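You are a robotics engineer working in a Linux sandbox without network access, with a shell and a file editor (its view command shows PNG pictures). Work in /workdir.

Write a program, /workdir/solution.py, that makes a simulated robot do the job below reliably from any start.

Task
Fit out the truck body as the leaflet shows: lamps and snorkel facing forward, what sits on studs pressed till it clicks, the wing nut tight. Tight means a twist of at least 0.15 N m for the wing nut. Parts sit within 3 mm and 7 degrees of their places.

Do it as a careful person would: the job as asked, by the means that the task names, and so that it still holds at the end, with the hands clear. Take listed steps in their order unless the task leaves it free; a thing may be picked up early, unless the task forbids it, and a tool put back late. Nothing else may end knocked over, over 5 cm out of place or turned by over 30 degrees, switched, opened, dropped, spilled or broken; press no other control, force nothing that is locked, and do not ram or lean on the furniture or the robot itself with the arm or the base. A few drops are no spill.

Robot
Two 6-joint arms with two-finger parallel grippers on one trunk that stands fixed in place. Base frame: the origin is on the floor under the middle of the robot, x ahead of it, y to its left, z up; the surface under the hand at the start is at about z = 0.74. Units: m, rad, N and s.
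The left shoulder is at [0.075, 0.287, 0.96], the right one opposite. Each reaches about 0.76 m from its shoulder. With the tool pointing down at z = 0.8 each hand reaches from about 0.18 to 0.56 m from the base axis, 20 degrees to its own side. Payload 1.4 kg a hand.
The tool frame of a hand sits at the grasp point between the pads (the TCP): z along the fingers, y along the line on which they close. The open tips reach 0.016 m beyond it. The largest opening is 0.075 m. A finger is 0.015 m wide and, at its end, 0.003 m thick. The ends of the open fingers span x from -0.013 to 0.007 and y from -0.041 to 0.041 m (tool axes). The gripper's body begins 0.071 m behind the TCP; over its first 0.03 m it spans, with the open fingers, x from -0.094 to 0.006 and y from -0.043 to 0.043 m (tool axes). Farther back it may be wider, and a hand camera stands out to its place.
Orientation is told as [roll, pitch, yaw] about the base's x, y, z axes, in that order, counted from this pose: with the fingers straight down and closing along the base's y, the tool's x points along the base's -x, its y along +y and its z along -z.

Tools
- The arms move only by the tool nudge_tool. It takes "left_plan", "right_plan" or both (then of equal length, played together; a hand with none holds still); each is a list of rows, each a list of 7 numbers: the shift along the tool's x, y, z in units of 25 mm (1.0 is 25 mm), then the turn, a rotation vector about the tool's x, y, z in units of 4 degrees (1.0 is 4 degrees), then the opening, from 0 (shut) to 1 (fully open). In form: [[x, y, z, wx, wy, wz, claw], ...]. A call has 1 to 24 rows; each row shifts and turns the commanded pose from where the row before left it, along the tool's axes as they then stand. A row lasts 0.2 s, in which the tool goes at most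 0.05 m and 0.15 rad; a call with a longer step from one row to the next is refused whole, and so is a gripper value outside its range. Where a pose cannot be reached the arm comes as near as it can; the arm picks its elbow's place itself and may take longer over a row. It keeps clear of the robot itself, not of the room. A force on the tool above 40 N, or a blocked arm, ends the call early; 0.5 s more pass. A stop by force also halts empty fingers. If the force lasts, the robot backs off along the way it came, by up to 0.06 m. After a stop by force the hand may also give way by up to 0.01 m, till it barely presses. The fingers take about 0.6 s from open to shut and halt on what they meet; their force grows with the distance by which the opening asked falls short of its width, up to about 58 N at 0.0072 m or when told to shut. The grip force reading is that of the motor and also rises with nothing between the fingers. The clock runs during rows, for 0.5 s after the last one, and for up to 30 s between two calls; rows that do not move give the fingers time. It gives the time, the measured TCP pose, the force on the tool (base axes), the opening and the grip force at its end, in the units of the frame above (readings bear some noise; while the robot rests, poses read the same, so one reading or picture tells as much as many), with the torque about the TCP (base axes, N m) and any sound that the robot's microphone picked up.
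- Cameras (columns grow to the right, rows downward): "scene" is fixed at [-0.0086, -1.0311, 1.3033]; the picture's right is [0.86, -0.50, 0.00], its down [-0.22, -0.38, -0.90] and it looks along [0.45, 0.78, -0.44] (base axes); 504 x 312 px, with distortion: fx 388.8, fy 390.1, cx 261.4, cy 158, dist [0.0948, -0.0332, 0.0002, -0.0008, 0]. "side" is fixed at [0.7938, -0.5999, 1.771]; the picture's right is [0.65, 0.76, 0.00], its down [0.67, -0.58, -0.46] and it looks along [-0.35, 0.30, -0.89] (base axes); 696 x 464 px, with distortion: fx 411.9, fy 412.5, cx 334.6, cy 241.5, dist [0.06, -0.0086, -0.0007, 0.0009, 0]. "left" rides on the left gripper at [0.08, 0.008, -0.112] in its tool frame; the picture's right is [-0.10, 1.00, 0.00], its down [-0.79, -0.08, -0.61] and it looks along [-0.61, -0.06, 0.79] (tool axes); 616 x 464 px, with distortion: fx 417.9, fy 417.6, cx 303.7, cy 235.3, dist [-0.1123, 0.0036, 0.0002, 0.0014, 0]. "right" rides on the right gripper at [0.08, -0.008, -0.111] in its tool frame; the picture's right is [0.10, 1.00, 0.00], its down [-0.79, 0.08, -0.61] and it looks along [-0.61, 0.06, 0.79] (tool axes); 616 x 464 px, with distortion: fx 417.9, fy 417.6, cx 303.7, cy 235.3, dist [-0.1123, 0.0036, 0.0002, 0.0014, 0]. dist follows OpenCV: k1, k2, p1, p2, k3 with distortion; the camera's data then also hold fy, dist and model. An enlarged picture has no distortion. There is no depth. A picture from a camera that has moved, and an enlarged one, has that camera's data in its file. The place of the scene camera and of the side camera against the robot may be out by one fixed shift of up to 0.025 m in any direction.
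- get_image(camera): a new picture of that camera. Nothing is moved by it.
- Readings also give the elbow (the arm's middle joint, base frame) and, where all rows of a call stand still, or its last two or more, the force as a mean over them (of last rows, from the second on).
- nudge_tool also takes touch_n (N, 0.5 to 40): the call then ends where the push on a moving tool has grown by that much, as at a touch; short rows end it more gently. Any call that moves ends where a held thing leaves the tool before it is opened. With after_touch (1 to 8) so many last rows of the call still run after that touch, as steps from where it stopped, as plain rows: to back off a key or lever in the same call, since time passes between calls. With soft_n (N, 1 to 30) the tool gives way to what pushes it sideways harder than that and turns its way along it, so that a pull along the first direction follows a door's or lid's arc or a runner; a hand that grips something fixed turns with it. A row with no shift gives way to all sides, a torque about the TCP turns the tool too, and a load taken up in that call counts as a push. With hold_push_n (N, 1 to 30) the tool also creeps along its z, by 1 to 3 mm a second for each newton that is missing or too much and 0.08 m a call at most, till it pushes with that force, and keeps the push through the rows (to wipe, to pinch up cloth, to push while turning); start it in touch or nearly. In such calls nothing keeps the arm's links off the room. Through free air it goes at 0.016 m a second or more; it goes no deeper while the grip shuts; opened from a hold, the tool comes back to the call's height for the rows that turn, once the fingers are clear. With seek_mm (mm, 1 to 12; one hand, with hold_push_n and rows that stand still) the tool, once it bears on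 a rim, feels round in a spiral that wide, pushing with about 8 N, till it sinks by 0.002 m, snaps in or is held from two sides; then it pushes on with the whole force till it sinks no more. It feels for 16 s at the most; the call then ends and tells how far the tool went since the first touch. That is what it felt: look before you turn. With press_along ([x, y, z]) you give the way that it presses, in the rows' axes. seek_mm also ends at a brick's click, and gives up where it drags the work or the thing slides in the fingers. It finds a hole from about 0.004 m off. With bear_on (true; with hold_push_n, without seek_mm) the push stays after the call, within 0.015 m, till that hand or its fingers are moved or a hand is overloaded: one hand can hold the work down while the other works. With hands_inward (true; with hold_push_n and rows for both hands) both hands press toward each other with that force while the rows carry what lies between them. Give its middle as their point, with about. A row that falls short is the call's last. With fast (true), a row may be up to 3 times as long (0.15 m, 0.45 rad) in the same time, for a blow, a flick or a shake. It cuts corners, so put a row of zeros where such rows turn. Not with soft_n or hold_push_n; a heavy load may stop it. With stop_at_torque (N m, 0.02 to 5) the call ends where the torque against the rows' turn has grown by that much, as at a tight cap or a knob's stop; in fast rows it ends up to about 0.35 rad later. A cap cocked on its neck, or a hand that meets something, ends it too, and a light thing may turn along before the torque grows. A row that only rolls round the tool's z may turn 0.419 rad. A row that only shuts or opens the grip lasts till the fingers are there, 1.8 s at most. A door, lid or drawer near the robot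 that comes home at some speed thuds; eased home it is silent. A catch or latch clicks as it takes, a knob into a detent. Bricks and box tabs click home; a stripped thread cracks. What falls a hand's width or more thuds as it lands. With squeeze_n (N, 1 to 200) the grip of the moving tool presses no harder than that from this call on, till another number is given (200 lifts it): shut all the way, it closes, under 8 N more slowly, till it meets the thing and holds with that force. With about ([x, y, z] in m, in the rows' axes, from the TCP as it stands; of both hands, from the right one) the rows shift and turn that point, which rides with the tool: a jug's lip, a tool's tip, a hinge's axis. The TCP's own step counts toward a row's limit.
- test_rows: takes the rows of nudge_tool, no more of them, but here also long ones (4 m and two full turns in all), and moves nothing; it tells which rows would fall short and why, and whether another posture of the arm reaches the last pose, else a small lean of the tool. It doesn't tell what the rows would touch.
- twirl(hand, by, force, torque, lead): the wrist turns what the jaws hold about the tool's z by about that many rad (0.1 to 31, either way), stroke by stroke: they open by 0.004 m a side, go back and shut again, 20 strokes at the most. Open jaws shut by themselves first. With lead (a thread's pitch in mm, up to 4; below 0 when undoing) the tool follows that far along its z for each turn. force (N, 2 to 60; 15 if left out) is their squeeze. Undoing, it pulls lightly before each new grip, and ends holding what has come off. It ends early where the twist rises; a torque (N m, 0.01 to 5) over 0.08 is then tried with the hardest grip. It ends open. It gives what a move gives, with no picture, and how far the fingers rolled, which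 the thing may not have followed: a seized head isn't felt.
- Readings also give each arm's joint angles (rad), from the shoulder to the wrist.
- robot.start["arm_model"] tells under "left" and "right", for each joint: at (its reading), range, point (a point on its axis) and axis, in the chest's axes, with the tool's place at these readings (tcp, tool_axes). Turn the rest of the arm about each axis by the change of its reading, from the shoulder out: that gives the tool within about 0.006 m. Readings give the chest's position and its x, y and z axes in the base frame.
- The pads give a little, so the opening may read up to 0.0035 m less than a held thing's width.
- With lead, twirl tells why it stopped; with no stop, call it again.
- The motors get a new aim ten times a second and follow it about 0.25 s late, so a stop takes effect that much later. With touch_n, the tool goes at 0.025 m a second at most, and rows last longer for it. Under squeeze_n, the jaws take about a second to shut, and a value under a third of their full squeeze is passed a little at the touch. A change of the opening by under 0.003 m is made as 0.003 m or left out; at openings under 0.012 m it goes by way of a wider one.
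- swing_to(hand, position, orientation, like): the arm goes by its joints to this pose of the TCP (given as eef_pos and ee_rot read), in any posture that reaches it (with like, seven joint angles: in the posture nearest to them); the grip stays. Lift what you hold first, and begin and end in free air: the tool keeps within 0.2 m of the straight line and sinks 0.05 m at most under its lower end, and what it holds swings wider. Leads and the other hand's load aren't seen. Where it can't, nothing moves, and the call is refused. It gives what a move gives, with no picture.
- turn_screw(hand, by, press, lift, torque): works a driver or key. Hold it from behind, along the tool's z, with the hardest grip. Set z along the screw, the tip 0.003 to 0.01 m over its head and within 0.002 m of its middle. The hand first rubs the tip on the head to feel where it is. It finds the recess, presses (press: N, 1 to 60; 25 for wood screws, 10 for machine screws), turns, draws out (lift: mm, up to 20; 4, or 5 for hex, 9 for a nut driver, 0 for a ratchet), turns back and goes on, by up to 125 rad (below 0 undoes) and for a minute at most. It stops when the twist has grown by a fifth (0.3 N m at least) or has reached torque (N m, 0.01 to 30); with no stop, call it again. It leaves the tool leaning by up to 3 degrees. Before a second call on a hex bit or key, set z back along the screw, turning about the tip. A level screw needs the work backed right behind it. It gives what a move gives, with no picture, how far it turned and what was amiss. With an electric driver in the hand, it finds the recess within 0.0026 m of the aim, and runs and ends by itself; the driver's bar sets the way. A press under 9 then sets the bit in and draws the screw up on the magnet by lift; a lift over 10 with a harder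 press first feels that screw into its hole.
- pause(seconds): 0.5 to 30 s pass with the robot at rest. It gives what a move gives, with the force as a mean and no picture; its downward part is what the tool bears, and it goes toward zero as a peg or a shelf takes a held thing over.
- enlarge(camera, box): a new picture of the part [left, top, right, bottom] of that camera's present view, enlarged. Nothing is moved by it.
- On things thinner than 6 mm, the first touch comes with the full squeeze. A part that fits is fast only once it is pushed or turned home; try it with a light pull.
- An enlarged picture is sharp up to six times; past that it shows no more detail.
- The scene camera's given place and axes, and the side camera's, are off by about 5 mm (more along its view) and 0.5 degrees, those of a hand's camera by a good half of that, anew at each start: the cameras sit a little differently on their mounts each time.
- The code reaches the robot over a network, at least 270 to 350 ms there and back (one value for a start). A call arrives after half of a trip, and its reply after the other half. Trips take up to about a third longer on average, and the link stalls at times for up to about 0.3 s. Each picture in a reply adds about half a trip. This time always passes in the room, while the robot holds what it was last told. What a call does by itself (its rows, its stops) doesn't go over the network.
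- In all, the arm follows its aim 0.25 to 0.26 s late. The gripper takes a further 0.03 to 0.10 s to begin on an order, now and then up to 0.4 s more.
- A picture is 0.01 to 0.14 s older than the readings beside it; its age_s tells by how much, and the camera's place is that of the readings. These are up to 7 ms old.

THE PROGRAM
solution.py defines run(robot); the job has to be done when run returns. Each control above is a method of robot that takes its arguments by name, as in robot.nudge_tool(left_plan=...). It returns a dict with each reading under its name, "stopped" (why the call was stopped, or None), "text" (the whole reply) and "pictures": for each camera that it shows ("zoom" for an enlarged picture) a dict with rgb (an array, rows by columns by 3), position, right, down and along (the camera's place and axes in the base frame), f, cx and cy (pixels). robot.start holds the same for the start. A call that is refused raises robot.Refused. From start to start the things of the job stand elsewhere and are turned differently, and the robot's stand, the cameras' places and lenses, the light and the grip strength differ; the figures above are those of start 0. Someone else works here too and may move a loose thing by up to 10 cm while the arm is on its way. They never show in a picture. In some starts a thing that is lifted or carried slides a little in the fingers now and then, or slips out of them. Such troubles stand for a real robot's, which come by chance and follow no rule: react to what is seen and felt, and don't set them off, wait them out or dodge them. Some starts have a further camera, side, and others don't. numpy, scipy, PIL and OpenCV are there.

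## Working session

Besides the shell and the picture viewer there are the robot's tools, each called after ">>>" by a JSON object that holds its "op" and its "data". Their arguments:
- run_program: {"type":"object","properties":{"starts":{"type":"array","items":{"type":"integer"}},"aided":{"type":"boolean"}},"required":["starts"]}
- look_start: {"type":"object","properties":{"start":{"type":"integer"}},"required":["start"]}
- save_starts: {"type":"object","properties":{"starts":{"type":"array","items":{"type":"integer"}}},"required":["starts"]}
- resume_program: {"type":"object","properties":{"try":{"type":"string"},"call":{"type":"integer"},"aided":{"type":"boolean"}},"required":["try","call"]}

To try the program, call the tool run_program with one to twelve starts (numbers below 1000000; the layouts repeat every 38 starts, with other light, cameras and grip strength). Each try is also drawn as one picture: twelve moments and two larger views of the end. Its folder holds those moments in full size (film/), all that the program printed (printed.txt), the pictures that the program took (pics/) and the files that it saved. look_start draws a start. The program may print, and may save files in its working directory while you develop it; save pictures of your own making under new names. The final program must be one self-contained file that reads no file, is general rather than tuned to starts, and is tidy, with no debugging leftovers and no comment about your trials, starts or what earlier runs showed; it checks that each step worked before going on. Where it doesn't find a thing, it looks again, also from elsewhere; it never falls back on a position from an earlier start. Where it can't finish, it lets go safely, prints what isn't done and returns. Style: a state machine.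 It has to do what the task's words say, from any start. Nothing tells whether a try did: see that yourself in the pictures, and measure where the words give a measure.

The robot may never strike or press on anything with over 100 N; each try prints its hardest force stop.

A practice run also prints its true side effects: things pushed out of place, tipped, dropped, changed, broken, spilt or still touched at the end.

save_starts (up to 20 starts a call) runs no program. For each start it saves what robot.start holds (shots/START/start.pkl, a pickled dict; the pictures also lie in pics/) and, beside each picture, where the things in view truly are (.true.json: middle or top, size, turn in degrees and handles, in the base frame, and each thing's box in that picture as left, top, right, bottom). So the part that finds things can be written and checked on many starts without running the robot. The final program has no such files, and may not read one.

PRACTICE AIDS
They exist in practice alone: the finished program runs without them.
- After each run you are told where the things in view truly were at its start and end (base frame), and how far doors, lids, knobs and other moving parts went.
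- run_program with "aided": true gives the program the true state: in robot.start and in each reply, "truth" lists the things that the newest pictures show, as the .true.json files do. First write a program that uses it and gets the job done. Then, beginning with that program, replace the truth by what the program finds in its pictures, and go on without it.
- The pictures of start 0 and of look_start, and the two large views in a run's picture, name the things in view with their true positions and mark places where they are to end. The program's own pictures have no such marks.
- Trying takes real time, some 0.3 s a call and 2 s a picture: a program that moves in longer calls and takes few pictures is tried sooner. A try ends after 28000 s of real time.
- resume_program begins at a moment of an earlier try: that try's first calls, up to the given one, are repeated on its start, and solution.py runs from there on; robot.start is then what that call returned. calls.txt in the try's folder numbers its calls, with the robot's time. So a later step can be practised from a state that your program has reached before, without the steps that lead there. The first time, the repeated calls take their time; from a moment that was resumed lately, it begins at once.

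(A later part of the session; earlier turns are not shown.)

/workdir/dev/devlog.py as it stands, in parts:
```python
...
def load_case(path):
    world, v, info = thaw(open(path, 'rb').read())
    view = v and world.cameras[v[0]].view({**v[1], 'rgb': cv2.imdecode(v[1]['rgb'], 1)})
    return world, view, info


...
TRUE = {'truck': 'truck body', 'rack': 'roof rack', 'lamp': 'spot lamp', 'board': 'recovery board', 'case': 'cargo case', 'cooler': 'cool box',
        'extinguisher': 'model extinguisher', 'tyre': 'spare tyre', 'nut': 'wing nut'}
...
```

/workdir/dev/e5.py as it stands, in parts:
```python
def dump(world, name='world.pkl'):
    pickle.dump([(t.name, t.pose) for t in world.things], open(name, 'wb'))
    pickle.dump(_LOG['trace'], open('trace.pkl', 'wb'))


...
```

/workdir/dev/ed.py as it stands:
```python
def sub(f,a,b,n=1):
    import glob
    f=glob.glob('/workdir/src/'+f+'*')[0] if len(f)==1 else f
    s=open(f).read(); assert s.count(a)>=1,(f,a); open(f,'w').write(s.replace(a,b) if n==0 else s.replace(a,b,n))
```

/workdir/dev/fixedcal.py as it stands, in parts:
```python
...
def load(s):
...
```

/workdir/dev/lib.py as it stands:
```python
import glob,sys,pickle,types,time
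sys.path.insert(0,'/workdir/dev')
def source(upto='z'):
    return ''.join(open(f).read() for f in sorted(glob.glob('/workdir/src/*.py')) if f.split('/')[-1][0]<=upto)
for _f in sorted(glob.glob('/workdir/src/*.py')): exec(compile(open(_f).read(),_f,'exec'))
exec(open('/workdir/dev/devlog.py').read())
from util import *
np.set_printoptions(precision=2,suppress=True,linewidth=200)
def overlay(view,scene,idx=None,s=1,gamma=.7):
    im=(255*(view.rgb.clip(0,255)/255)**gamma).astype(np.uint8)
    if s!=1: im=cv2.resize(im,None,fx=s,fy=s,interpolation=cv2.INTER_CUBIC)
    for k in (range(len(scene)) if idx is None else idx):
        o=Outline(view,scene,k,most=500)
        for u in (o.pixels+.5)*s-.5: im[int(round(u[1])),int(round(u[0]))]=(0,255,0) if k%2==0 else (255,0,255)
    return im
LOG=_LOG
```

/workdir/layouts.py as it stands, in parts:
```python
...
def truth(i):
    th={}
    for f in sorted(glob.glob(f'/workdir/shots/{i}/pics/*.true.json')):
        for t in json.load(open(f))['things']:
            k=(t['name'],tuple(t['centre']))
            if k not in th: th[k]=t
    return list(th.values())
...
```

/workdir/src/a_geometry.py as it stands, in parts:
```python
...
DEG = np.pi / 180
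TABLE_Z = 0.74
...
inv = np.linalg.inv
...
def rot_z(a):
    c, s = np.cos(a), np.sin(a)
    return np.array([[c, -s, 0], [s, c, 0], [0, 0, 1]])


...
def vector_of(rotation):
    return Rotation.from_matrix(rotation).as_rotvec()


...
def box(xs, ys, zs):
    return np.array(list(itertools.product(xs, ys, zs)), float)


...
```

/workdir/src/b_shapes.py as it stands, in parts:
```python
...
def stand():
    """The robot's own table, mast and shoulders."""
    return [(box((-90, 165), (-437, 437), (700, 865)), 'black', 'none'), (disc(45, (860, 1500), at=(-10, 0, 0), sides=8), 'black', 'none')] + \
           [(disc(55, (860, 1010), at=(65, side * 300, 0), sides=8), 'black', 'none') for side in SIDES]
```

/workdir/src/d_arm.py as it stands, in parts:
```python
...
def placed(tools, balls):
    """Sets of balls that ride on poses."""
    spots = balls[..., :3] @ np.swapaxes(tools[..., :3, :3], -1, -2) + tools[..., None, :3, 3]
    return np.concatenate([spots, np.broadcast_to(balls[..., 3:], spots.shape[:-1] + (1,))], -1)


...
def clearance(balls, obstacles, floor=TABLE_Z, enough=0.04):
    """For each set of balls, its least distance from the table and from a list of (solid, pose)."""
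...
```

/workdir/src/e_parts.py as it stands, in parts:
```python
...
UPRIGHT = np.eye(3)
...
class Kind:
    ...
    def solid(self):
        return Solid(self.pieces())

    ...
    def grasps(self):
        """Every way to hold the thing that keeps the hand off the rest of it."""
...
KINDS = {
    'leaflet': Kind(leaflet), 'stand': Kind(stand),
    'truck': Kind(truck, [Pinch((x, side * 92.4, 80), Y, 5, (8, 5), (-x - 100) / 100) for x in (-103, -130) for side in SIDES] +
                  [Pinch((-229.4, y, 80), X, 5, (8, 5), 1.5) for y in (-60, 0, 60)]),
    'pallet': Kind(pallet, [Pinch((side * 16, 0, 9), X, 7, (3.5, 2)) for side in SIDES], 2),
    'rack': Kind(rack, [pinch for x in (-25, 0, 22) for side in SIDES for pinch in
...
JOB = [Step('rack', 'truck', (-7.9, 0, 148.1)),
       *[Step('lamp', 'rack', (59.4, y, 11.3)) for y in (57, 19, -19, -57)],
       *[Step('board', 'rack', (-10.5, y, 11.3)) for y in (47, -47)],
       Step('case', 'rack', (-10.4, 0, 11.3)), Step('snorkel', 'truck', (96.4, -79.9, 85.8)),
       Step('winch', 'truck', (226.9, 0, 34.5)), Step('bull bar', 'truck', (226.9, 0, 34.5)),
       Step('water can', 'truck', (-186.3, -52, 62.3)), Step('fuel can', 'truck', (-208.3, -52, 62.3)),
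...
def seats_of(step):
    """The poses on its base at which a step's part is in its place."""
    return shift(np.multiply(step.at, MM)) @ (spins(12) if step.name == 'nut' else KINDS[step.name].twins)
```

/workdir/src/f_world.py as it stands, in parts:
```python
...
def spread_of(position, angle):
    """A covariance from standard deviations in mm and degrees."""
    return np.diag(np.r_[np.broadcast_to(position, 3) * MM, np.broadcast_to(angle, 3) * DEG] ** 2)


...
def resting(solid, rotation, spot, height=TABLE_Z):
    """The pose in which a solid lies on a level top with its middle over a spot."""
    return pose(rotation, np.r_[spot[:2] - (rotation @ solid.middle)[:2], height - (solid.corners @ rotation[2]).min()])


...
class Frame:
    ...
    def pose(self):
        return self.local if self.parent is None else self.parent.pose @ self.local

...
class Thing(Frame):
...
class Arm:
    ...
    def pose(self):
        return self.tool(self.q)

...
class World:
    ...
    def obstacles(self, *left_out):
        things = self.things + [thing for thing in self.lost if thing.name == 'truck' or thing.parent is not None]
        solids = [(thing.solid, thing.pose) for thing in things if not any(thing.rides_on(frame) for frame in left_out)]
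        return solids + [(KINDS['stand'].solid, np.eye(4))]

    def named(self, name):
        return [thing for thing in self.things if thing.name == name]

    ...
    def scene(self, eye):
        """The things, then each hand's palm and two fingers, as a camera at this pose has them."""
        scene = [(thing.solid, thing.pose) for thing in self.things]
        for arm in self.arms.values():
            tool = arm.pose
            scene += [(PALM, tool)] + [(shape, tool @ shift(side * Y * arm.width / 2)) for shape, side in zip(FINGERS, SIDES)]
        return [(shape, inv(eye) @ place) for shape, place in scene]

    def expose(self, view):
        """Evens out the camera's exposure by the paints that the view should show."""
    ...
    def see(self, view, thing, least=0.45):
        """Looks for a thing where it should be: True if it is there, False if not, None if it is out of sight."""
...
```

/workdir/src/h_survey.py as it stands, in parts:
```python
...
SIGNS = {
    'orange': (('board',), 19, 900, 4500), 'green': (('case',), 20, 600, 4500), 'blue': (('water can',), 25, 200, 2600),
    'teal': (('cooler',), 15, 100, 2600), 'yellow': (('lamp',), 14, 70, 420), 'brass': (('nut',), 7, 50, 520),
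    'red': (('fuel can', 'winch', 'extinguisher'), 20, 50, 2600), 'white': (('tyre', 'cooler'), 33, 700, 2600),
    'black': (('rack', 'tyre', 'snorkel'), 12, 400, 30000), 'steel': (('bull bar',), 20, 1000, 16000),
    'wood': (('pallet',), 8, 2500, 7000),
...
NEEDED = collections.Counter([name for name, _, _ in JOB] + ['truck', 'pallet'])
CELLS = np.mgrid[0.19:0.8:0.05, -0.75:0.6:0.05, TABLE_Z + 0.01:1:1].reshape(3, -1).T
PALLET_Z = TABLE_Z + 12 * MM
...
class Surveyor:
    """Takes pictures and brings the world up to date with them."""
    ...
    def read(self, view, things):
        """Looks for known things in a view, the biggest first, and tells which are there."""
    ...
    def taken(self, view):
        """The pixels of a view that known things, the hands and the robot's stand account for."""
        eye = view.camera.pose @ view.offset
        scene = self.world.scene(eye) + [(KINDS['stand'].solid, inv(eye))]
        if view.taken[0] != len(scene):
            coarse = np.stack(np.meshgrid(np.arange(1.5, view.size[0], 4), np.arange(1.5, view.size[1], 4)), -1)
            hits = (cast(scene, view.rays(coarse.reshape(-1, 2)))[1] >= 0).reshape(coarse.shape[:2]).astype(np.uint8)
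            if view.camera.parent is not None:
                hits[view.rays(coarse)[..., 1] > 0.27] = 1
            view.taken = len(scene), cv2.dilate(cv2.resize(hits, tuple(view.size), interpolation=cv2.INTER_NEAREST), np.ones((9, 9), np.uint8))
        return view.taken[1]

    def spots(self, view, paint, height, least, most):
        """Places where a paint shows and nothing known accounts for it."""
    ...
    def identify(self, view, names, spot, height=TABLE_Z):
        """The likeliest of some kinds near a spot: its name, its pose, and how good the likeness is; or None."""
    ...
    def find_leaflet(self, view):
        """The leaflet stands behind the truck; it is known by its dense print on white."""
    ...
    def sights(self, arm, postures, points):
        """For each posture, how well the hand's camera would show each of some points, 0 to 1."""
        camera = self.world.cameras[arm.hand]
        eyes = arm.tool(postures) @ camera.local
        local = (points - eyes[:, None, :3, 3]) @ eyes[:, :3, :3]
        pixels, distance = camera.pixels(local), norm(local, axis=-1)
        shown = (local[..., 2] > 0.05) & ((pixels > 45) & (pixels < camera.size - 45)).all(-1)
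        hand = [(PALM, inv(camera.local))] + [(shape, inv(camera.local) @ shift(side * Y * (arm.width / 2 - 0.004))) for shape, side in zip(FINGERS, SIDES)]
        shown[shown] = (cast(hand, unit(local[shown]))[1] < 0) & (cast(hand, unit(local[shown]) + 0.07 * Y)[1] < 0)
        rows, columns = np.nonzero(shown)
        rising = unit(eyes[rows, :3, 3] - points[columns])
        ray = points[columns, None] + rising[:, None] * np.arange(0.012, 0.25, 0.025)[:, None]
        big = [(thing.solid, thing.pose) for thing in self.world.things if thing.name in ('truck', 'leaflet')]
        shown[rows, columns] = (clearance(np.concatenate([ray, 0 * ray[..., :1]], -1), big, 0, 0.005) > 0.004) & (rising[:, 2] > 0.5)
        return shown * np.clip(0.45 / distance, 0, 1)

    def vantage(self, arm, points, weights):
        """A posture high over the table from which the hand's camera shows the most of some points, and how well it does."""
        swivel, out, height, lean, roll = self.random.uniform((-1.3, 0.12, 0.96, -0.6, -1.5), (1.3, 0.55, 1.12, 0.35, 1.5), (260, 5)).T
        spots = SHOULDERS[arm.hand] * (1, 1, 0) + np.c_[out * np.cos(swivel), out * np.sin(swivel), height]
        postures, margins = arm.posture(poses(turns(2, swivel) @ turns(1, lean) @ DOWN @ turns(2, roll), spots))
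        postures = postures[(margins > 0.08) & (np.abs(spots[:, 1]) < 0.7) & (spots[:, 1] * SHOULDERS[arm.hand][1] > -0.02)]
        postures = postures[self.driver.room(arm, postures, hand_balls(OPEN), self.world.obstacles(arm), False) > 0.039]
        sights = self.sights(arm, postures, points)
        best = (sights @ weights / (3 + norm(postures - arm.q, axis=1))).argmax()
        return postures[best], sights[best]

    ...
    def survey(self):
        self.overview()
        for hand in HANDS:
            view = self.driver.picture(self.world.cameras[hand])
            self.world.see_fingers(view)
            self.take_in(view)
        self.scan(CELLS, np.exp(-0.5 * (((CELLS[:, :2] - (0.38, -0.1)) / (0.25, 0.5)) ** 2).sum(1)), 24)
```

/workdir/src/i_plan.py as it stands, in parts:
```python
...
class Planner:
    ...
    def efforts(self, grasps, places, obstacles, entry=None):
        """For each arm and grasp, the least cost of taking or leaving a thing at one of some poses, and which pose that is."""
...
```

View /workdir/tmp/a.png

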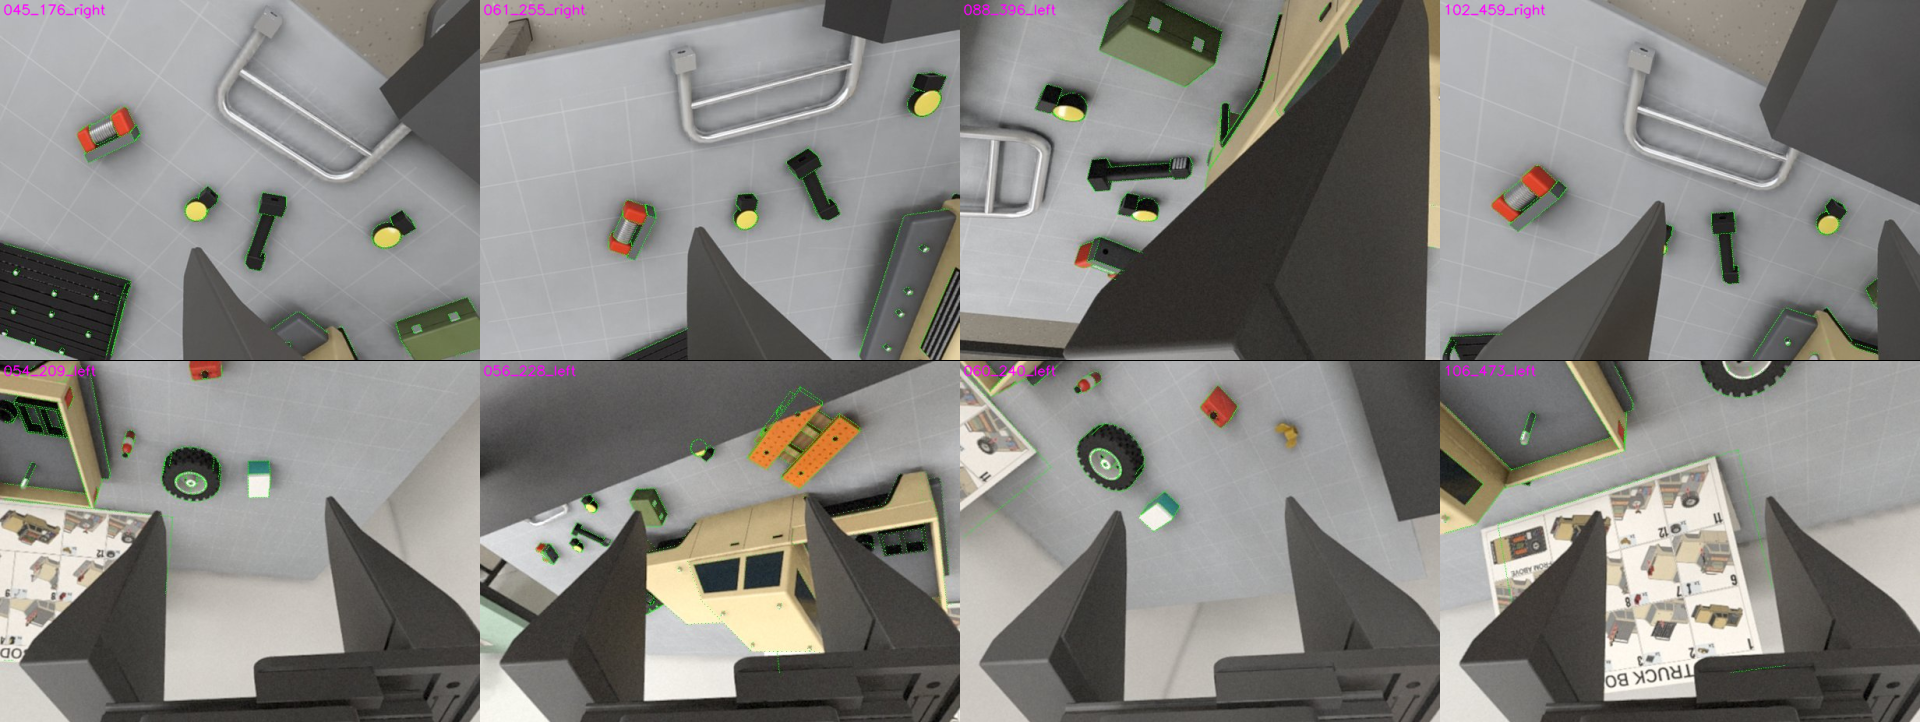

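```bash
cd /workdir; export OMP_NUM_THREADS=1; python - <<'E'
exec(open('dev/ed.py').read())
sub('b',"box((-90, 165), (-437, 437), (700, 865))","box((-90, 165), (-437, 437), (815, 865))")
sub('f','''"""The things, then each hand's palm and two fingers, as a camera at this pose has them."""''','''"""The things, then each hand's palm and two fingers, then the robot's stand, as a camera at this pose has them."""''')
sub('f',"return [(shape, inv(eye) @ place) for shape, place in scene]","return [(shape, inv(eye) @ place) for shape, place in scene] + [(KINDS['stand'].solid, inv(eye))]")
sub('h',"scene = self.world.scene(eye) + [(KINDS['stand'].solid, inv(eye))]","scene = self.world.scene(eye)")
sub('h',"big = [(thing.solid, thing.pose) for thing in self.world.things if thing.name in ('truck', 'leaflet')]",
 "big = [(thing.solid, thing.pose) for thing in self.world.things if thing.name in ('truck', 'leaflet')] + self.world.obstacles()[-1:]")
sub('h',"CELLS = np.mgrid[0.19:0.8:0.05,","CELLS = np.mgrid[0.18:0.8:0.05,")
sub('h',"self.random.uniform((-1.3, 0.12, 0.96, -0.6, -1.5), (1.3, 0.55, 1.12, 0.35, 1.5), (260, 5)).T","self.random.uniform((-1.3, 0.12, 0.96, -0.6, -2), (1.3, 0.55, 1.12, 0.5, 2), (400, 5)).T")
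sub('h',"np.exp(-0.5 * (((CELLS[:, :2] - (0.38, -0.1)) / (0.25, 0.5)) ** 2).sum(1))","np.exp(-0.5 * (((CELLS[:, :2] - (0.3, -0.1)) / (0.27, 0.5)) ** 2).sum(1))")
E
cat > dev/t20.py <<'E'
from lib import *
import os;os.chdir('/workdir/tmp');LOG['file']=sys.stdout;LOG['cases']=False
for n in (40,52,72,83):
    W,view,info=load_case(f'/workdir/runs/043_start36/c{n:03d}_identify.z');W.expose(view)
    S=Surveyor(types.SimpleNamespace(world=W));t0=time.time()
    print(S.identify(view,**info) is not None,time.time()-t0)
E
python dev/t20.py
```

```text
   0.0   identify right ('bull bar',) [0.22 -0.44 0.76] bull bar q 0.64 l 0.20 shown 0.86 room 21.70 [0.21 -0.44 0.75]
True 4.865984201431274
   0.0   identify right ('bull bar',) [0.21 -0.45 0.76] bull bar q 0.63 l 0.23 shown 0.83 room 20.21 [0.21 -0.44 0.75]
True 4.113804578781128
   0.0   identify left ('bull bar',) [0.25 -0.38 0.76] bull bar q 0.77 l 0.41 shown 0.66 room 21.23 [0.21 -0.44 0.75]
False 4.465650796890259
   0.0   identify right ('bull bar',) [0.21 -0.46 0.76] bull bar q 0.59 l 0.20 shown 0.81 room 20.90 [0.21 -0.44 0.75]
True 4.275412321090698
```

```bash
cd /workdir; export OMP_NUM_THREADS=1; cat > dev/mk_layouts.py <<'E'
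from lib import *
sys.path.insert(0,'/workdir')
from layouts import truth
import os;os.chdir('/workdir/tmp');LOG['file']=open('/dev/null','w');LOG['cases']=False
NAME={v:k for k,v in TRUE.items()}
rng=np.random.default_rng(0);out={}
for i in range(38):
    start=pickle.load(open(f'/workdir/shots/{i}/start.pkl','rb'));W=World(start);S=Surveyor(types.SimpleNamespace(world=W))
    for t in truth(i):
        n=NAME.get(t['name'],t['name']);k=KINDS[n]
        rest=UPRIGHT if t['tilt']<45 else k.rests[int(n=='snorkel' and rng.random()<.5)]
        R=rot_z(t['yaw']*DEG)@rest
        if t['tilt']>45 and n!='snorkel': R=rot_z(rng.integers(2)*np.pi*(n!='bull bar'))@R
        Thing(W,n,resting(k.solid,R,np.array(t['centre']),PALLET_Z-.0005 if n=='board' else TABLE_Z),spread_of(1,1))
    b=W.named('board');Thing(W,'pallet',pose(b[0].pose[:3,:3],np.r_[(b[0].middle+b[1].middle)[:2]/2,TABLE_Z]),spread_of(1,1))
    views=[W.cameras[c].view(p) for c,p in start['pictures'].items()]
    for v in views[::-1]:
        if v.camera.parent is None:
            W.see(v,W.named('truck')[0]); W.expose(v)
            if not W.named('leaflet'): S.find_leaflet(v)
    note=''
    for n,paint in (('cooler','teal'),('nut','brass')):
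        k=KINDS[n];sp=[s for v in views[::-1] if v.camera.parent is None for s in S.spots(v,paint,*SIGNS[paint][1:])]
        for j in range(999):
            s=sp[j//8]+rng.normal(0,.002*(j%8),3) if j<8*len(sp) else np.r_[rng.uniform((.22,-.1),(.6,.45)),0]
            P=resting(k.solid,rot_z(rng.uniform(0,7))@k.rests[0],s)
            if clearance(placed(P,k.solid.balls),W.obstacles(),0)>.014: break
        note+=f' {n}{"" if j<8*len(sp) else "?"} {P[:2,3]}';Thing(W,n,P,spread_of(1,1))
    L=W.named('leaflet');print(i,len(views),W.named('truck')[0].pose[:2,3],L and (L[0].pose[:2,3],round(vector_of(L[0].pose[:3,:3])[2]/DEG)),note,flush=True)
    out[i]=[(t.name,t.home) for t in W.things]
pickle.dump(out,open('/workdir/L.pkl','wb'))
E
python dev/mk_layouts.py
```

```text
0 4 [ 0.56 -0.13] (array([ 0.73, -0.13]), 0)  cooler [0.37 0.17] nut [0.36 0.27]
1 4 [ 0.47 -0.15] (array([ 0.7 , -0.15]), -6)  cooler [ 0.63 -0.01] nut? [0.47 0.23]
2 4 [ 0.41 -0.04] (array([ 0.64, -0.07]), 3)  cooler [0.3  0.24] nut [0.24 0.28]
3 4 [ 0.52 -0.15] (array([ 0.7 , -0.14]), 7)  cooler [0.44 0.27] nut? [0.25 0.36]
4 4 [ 0.57 -0.15] (array([ 0.8, -0.2]), 4)  cooler [0.47 0.15] nut [0.33 0.14]
5 4 [ 0.51 -0.02] (array([0.67, 0.02]), -1)  cooler [0.54 0.35] nut [0.26 0.23]
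6 4 [0.58 0.07] (array([ 0.77, -0.  ]), 6)  cooler [0.36 0.41] nut [0.33 0.53]
7 4 [ 0.56 -0.01] (array([0.73, 0.02]), -1)  cooler [0.37 0.56] nut [0.42 0.32]
8 4 [0.52 0.01] (array([ 0.7 , -0.04]), 1)  cooler [0.55 0.36] nut? [0.25 0.35]
9 4 [ 0.49 -0.04] (array([ 0.69, -0.07]), -10)  cooler [0.3  0.24] nut [0.28 0.18]
10 4 [ 0.57 -0.1 ] (array([ 0.77, -0.08]), -12)  cooler [0.38 0.16] nut [0.56 0.28]
11 4 [ 0.54 -0.14] (array([ 0.7 , -0.15]), 0)  cooler [0.32 0.02] nut [0.38 0.29]
12 4 [ 0.5  -0.17] (array([ 0.7 , -0.25]), -1)  cooler [0.49 0.2 ] nut [0.47 0.35]
13 4 [ 0.44 -0.14] (array([ 0.65, -0.05]), -10)  cooler [0.26 0.3 ] nut? [0.38 0.38]
14 4 [ 0.47 -0.25] (array([ 0.71, -0.12]), 5)  cooler [0.41 0.12] nut [0.36 0.07]
15 4 [ 0.53 -0.03] (array([ 0.69, -0.  ]), 0)  cooler [0.33 0.24] nut [0.24 0.35]
16 4 [ 0.56 -0.1 ] (array([ 0.75, -0.11]), 0)  cooler [0.45 0.18] nut [0.35 0.29]
17 4 [ 0.47 -0.2 ] (array([ 0.69, -0.16]), 5)  cooler [0.27 0.18] nut [0.27 0.06]
18 4 [ 0.57 -0.15] (array([ 0.81, -0.25]), 1)  cooler [0.75 0.11] nut [0.6  0.32]
19 4 [ 0.41 -0.04] (array([0.66, 0.05]), -3)  cooler [0.35 0.31] nut [0.25 0.34]
20 4 [ 0.64 -0.12] (array([ 0.83, -0.15]), 0)  cooler [0.41 0.2 ] nut [0.39 0.06]
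21 4 [ 0.62 -0.02] (array([ 0.79, -0.04]), -5)  cooler [0.55 0.3 ] nut [0.31 0.4 ]
22 4 [ 0.53 -0.14] (array([0.75, 0.02]), 11)  cooler [0.34 0.37] nut [0.33 0.12]
23 4 [ 0.52 -0.1 ] (array([ 0.71, -0.07]), -2)  cooler [0.47 0.23] nut [0.37 0.11]
24 4 [ 0.54 -0.21] (array([ 0.77, -0.16]), -3)  cooler [0.67 0.06] nut [0.39 0.05]
25 4 [ 0.62 -0.13] (array([ 0.78, -0.13]), -4)  cooler [0.39 0.16] nut [0.46 0.06]
26 4 [ 0.42 -0.17] (array([ 0.66, -0.07]), 2)  cooler [0.29 0.25] nut [0.33 0.12]
27 4 [ 0.54 -0.2 ] (array([ 0.69, -0.07]), 1)  cooler [0.52 0.11] nut [0.35 0.3 ]
28 4 [ 0.55 -0.14] (array([ 0.75, -0.1 ]), 5)  cooler [0.32 0.3 ] nut? [0.35 0.44]
29 4 [ 0.5  -0.23] (array([ 0.71, -0.2 ]), -7)  cooler [0.36 0.11] nut [0.66 0.22]
30 4 [ 0.53 -0.2 ] (array([ 0.71, -0.1 ]), -9)  cooler [0.44 0.2 ] nut [0.36 0.07]
31 4 [ 0.52 -0.04] (array([ 0.73, -0.08]), 0)  cooler [0.41 0.41] nut [0.73 0.18]
32 4 [ 0.47 -0.15] (array([ 0.64, -0.09]), -9)  cooler [0.48 0.2 ] nut? [0.37 0.22]
33 4 [ 0.6  -0.11] (array([ 0.75, -0.06]), 0)  cooler [0.63 0.41] nut [0.32 0.17]
34 4 [0.67 0.04] (array([0.82, 0.1 ]), -2)  cooler [0.41 0.42] nut [0.52 0.2 ]
35 4 [ 0.47 -0.05] (array([ 0.7 , -0.03]), -4)  cooler [0.61 0.38] nut [0.28 0.2 ]
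36 4 [ 0.42 -0.08] (array([0.65, 0.02]), 3)  cooler [0.51 0.39] nut [0.26 0.35]
37 4 [ 0.53 -0.11] (array([0.78, 0.04]), -3)  cooler [0.39 0.17] nut [0.72 0.18]
```

```bash
cd /workdir; export OMP_NUM_THREADS=1; cat > dev/dry.py <<'E'
from lib import *
import os;os.chdir('/workdir/tmp');LOG['file']=open('/dev/null','w');LOG['cases']=False
LAY=pickle.load(open('/workdir/L.pkl','rb'))
START=pickle.load(open('/workdir/shots/0/start.pkl','rb'))
def layout(i,seed=None):
    W=World(START)
    for n,p in LAY[i]: Thing(W,n,p,spread_of(1,1))
    if seed is not None:
        rng=np.random.default_rng(seed*100+i)
        for a in W.arms.values(): a.errors[:-6]=(rng.normal(size=len(a.DOUBTS))*a.DOUBTS)[:-6]
    return W
E
cat > dev/t21.py <<'E'
from dry import *
W=World(START);T=Thing(W,'truck',np.eye(4),spread_of(1,1));P=Planner(W)
parts=[]
for st in JOB:
    t=Thing(W,st.name,seats_of(st)[0],spread_of(1,1));t.parent=T if st.base=='truck' else parts[0];parts.append(t)
def costs():
    out=[]
    for k,(st,t) in enumerate(zip(JOB,parts)):
        obs=[(x.solid,x.pose) for x in [T]+parts[:k]]+W.obstacles()[-1:]
        out.append((P.efforts(t.kind.grasps,t.parent.pose@seats_of(st),obs,t.kind.entry)[0]+t.kind.grasps.costs).min())
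    return np.array(out)
print(' '*18+' '.join(f'{s.name[:4]:>4}' for s in JOB))
for yaw in (-90,90):
  for x in (.38,.42,.45,.48,.51):
    for y in (-.25,-.15,-.05,.05):
        T.local=pose(rot_z(yaw*DEG),(x,y,TABLE_Z));c=costs()
        print(f'{yaw:4d} {x:.2f} {y:5.2f}    '+' '.join(f'{v:4.1f}' for v in c),f'{c.sum():5.1f}',flush=True)
for yaw in (-110,-100,-80,-70):
  for x,y in ((.45,-.15),(.48,-.15),(.45,-.05),(.48,-.05)):
        T.local=pose(rot_z(yaw*DEG),(x,y,TABLE_Z));c=costs()
        print(f'{yaw:4d} {x:.2f} {y:5.2f}    '+' '.join(f'{v:4.1f}' for v in c),f'{c.sum():5.1f}',flush=True)
E
time python dev/t21.py
```

```text
                  rack lamp lamp lamp lamp boar boar case snor winc bull wate fuel cool exti tyre  nut
 -90 0.38 -0.25     0.1  0.2  0.1  0.1  0.1  0.6  0.5  0.1  0.1  0.1  0.1  0.1  0.1  0.1  0.1  0.5  0.2   3.1
 -90 0.38 -0.15     0.1  0.2  0.1  0.1  0.1  0.9  0.6  0.2  0.1  0.1  0.1  0.1  0.1  0.1  0.1  0.6  0.2   3.8
 -90 0.38 -0.05     0.2  0.3  0.2  0.2  0.1  1.3  0.8  0.3  0.1  0.1  0.1  0.1  0.1  0.3  0.1  0.4  0.1   4.9
 -90 0.38  0.05     0.1  0.6  0.4  0.3  0.2  1.2  0.6  0.2  0.1  0.1  0.1  0.1  0.1  0.2  0.1  0.4  0.1   5.0
 -90 0.42 -0.25     0.1  0.5  0.2  0.1  0.1  0.7  0.5  0.1  0.1  0.1  0.2  0.2  0.2  0.1  0.1  0.5  0.2   4.0
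 -90 0.42 -0.15     0.1  0.3  0.2  0.1  0.1  1.0  0.6  0.2  0.1  0.1  0.1  0.2  0.2  0.2  0.1  0.7  0.4   4.8
 -90 0.42 -0.05     0.2  0.4  0.3  0.2  0.2  1.8  0.9  0.4  0.1  0.1  0.1  0.1  0.1  0.5  0.1  0.5  0.2   6.4
 -90 0.42  0.05     0.2  0.8  0.6  0.4  0.3  1.7  0.8  0.3  0.2  0.1  0.2  0.1  0.1  0.1  0.1  0.4  0.1   6.6
 -90 0.45 -0.25     0.1  0.5  0.5  0.1  0.1  1.2  0.6  0.2  0.1  0.2  0.2  0.2  0.2  0.1  0.2  0.7  0.4   5.6
 -90 0.45 -0.15     0.1  0.5  0.3  0.1  0.1  1.3  0.7  0.3  0.1  0.1  0.2  0.2  0.2  0.2  0.2  0.8  0.6   6.0
 -90 0.45 -0.05     0.2  0.6  0.4  0.3  0.2  2.3  1.2  0.5  0.1  0.1  0.2  0.1  0.1  0.5  0.2  0.6  0.3   8.2
 -90 0.45  0.05     0.2  1.0  0.8  0.6  0.4  1.8  0.9  0.4  0.2  0.1  0.2  0.1  0.1  0.1  0.1  0.5  0.2   7.8
 -90 0.48 -0.25     0.1  0.6  0.5  0.4  0.1  2.2  0.6  0.3  0.1  0.3  0.3  0.2  0.3  0.2  0.2  0.8  0.5   7.6
 -90 0.48 -0.15     0.2  0.6  0.5  0.2  0.1  2.0  0.9  0.3  0.1  0.2  0.2  0.3  0.3  0.3  0.3  1.0  0.7   8.2
 -90 0.48 -0.05     0.3  0.7  0.5  0.4  0.3  2.7  1.3  0.7  0.2  0.1  0.2  0.2  0.1  0.6  0.2  0.8  0.4   9.9
 -90 0.48  0.05     0.3  1.3  0.9  0.8  0.6  2.1  1.2  0.5  0.2  0.2  0.3  0.1  0.1  0.1  0.1  0.6  0.3   9.7
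 -90 0.51 -0.25     0.1  0.7  0.6  0.5  0.3  inf  0.7  0.4  0.1  0.4  0.4  0.3  0.4  0.2  0.3  0.9  0.7   inf
 -90 0.51 -0.15     0.2  0.7  0.6  0.5  0.2  inf  1.0  0.5  0.1  0.2  0.3  0.4  0.4  0.5  0.4  1.1  0.9   inf
 -90 0.51 -0.05     0.5  0.8  0.7  0.5  0.4  inf  1.8  0.8  0.2  0.2  0.3  0.2  0.2  0.6  0.3  0.9  0.6   inf
 -90 0.51  0.05     0.4  1.6  1.2  0.9  0.7  3.0  1.6  0.7  0.3  0.2  0.3  0.1  0.1  0.1  0.2  0.8  0.5  12.8
  90 0.38 -0.25     0.1  0.1  0.1  0.1  0.2  0.5  0.6  0.1  0.2  0.2  0.2  0.1  0.2  0.1  0.2  0.4  0.1   3.4
  90 0.38 -0.15     0.1  0.1  0.2  0.2  0.4  0.6  0.6  0.1  0.3  0.4  0.2  0.1  0.1  0.1  0.1  0.4  0.1   4.1
  90 0.38 -0.05     0.1  0.2  0.3  0.4  0.6  0.6  1.2  0.2  0.6  0.1  0.1  0.1  0.1  0.1  0.1  0.4  0.1   5.6
  90 0.38  0.05     0.2  0.1  0.2  0.2  0.3  0.8  1.3  0.3  0.2  0.1  0.1  0.2  0.1  0.6  0.2  0.4  0.1   5.3
  90 0.42 -0.25     0.1  0.1  0.1  0.2  0.3  0.5  0.7  0.1  0.4  0.3  0.3  0.2  0.2  0.2  0.2  0.4  0.1   4.3
  90 0.42 -0.15     0.1  0.2  0.2  0.4  0.5  0.6  0.8  0.2  0.6  0.5  0.2  0.1  0.2  0.1  0.2  0.4  0.1   5.5
  90 0.42 -0.05     0.2  0.3  0.4  0.6  0.8  0.8  1.7  0.3  0.8  0.1  0.2  0.1  0.1  0.2  0.2  0.4  0.1   7.4
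  90 0.42  0.05     0.2  0.2  0.2  0.3  0.4  0.9  1.8  0.4  0.3  0.1  0.1  0.2  0.2  0.6  0.3  0.4  0.1   6.8
  90 0.45 -0.25     0.1  0.1  0.1  0.3  0.5  0.6  1.2  0.2  0.8  0.4  0.4  0.2  0.3  0.2  0.3  0.4  0.1   6.2
  90 0.45 -0.15     0.1  0.2  0.3  0.5  0.6  0.6  1.3  0.2  1.0  0.6  0.3  0.2  0.2  0.2  0.2  0.4  0.1   7.1
  90 0.45 -0.05     0.2  0.4  0.6  0.8  1.0  0.9  1.8  0.4  0.9  0.1  0.2  0.2  0.2  0.2  0.3  0.4  0.1   8.7
  90 0.45  0.05     0.2  0.2  0.3  0.4  0.6  1.2  2.3  0.5  0.4  0.1  0.2  0.2  0.2  0.7  0.4  0.4  0.1   8.7
  90 0.48 -0.25     0.1  0.1  0.2  0.5  0.6  0.6  inf  0.3  1.0  0.5  0.5  0.4  0.5  0.4  0.4  0.4  0.1   inf
  90 0.48 -0.15     0.1  0.3  0.5  0.5  0.8  0.6  2.1  0.3  1.3  0.6  0.4  0.3  0.4  0.3  0.3  0.4  0.1   9.6
  90 0.48 -0.05     0.3  0.6  0.8  0.9  1.3  1.2  2.1  0.5  0.9  0.2  0.3  0.3  0.3  0.3  0.4  0.4  0.1  11.0
  90 0.48  0.05     0.3  0.3  0.4  0.5  0.7  1.3  2.7  0.7  0.9  0.1  0.2  0.4  0.4  0.9  0.5  0.5  0.2  11.1
  90 0.51 -0.25     0.1  0.2  0.5  0.6  0.7  0.6  inf  0.4  1.4  1.1  0.7  0.6  2.0  1.5  0.5  0.5  0.2   inf
  90 0.51 -0.15     0.2  0.4  0.5  0.8  0.9  0.8  4.0  0.5  1.5  0.7  0.5  0.5  1.3  1.0  0.5  0.5  0.2  14.6
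  90 0.51 -0.05     0.4  0.7  0.9  1.2  1.6  1.6  3.0  0.7  1.1  0.2  0.3  0.5  1.3  0.7  0.5  0.5  0.2  15.3
  90 0.51  0.05     0.5  0.4  0.5  0.7  0.8  1.8  inf  0.8  0.9  0.2  0.3  0.6  0.9  1.2  0.7  0.6  0.3   inf
-110 0.45 -0.15     0.2  0.4  0.2  0.2  0.1  1.4  0.9  0.3  0.1  0.1  0.1  0.3  0.3  0.4  0.4  1.2  1.0   7.6
-110 0.48 -0.15     0.2  0.6  0.4  0.2  0.2  1.8  1.0  0.5  0.1  0.1  0.1  0.5  0.8  0.8  0.5  1.4  1.1  10.2
-110 0.45 -0.05     0.3  0.5  0.4  0.3  0.2  1.9  1.3  0.6  0.1  0.2  0.1  0.2  0.2  0.2  0.2  0.9  0.6   8.0
-110 0.48 -0.05     0.4  0.7  0.5  0.4  0.3  2.3  1.4  0.7  0.1  0.2  0.1  0.3  0.3  0.3  0.3  1.0  0.7  10.1
-100 0.45 -0.15     0.2  0.3  0.3  0.2  0.1  1.7  0.8  0.3  0.1  0.1  0.1  0.3  0.3  0.3  0.3  1.0  0.7   7.1
-100 0.48 -0.15     0.2  0.5  0.3  0.2  0.2  1.9  0.9  0.4  0.1  0.1  0.2  0.3  0.2  0.4  0.4  1.2  0.9   8.6
-100 0.45 -0.05     0.3  0.6  0.4  0.3  0.2  2.1  1.2  0.6  0.1  0.1  0.1  0.1  0.1  0.2  0.2  0.8  0.5   8.0
-100 0.48 -0.05     0.4  0.8  0.6  0.4  0.3  2.6  1.4  0.8  0.1  0.1  0.2  0.2  0.2  0.2  0.2  0.9  0.6   9.8
 -80 0.45 -0.15     0.1  0.5  0.5  0.2  0.1  1.8  0.6  0.3  0.1  0.2  0.3  0.2  0.2  0.2  0.2  0.7  0.4   6.6
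 -80 0.48 -0.15     0.1  0.6  0.5  0.5  0.2  inf  0.6  0.4  0.1  0.3  0.3  0.2  0.2  0.2  0.2  0.8  0.6   inf
 -80 0.45 -0.05     0.2  0.6  0.5  0.3  0.2  2.2  1.1  0.5  0.1  0.2  0.2  0.1  0.1  0.5  0.1  0.5  0.2   7.6
 -80 0.48 -0.05     0.3  0.8  0.6  0.5  0.2  3.4  1.3  0.6  0.1  0.3  0.3  0.1  0.1  0.5  0.1  0.6  0.3  10.3
 -70 0.45 -0.15     0.1  0.6  0.5  0.2  0.1  2.3  0.6  0.3  0.1  0.3  0.4  0.2  0.2  0.1  0.2  0.6  0.4   7.2
 -70 0.48 -0.15     0.1  0.7  0.5  0.5  0.2  inf  0.6  0.4  0.1  0.5  0.5  0.2  0.2  0.2  0.2  0.7  0.5   inf
 -70 0.45 -0.05     0.2  0.7  0.6  0.5  0.2  2.2  0.8  0.5  0.1  0.3  0.3  0.1  0.1  0.3  0.1  0.4  0.1   7.5
 -70 0.48 -0.05     0.2  1.0  0.6  0.5  0.5  2.6  1.2  0.6  0.1  0.6  0.5  0.1  0.1  0.4  0.1  0.5  0.2   9.9
real	1m13.586s
user	1m12.476s
sys	0m0.945s
```

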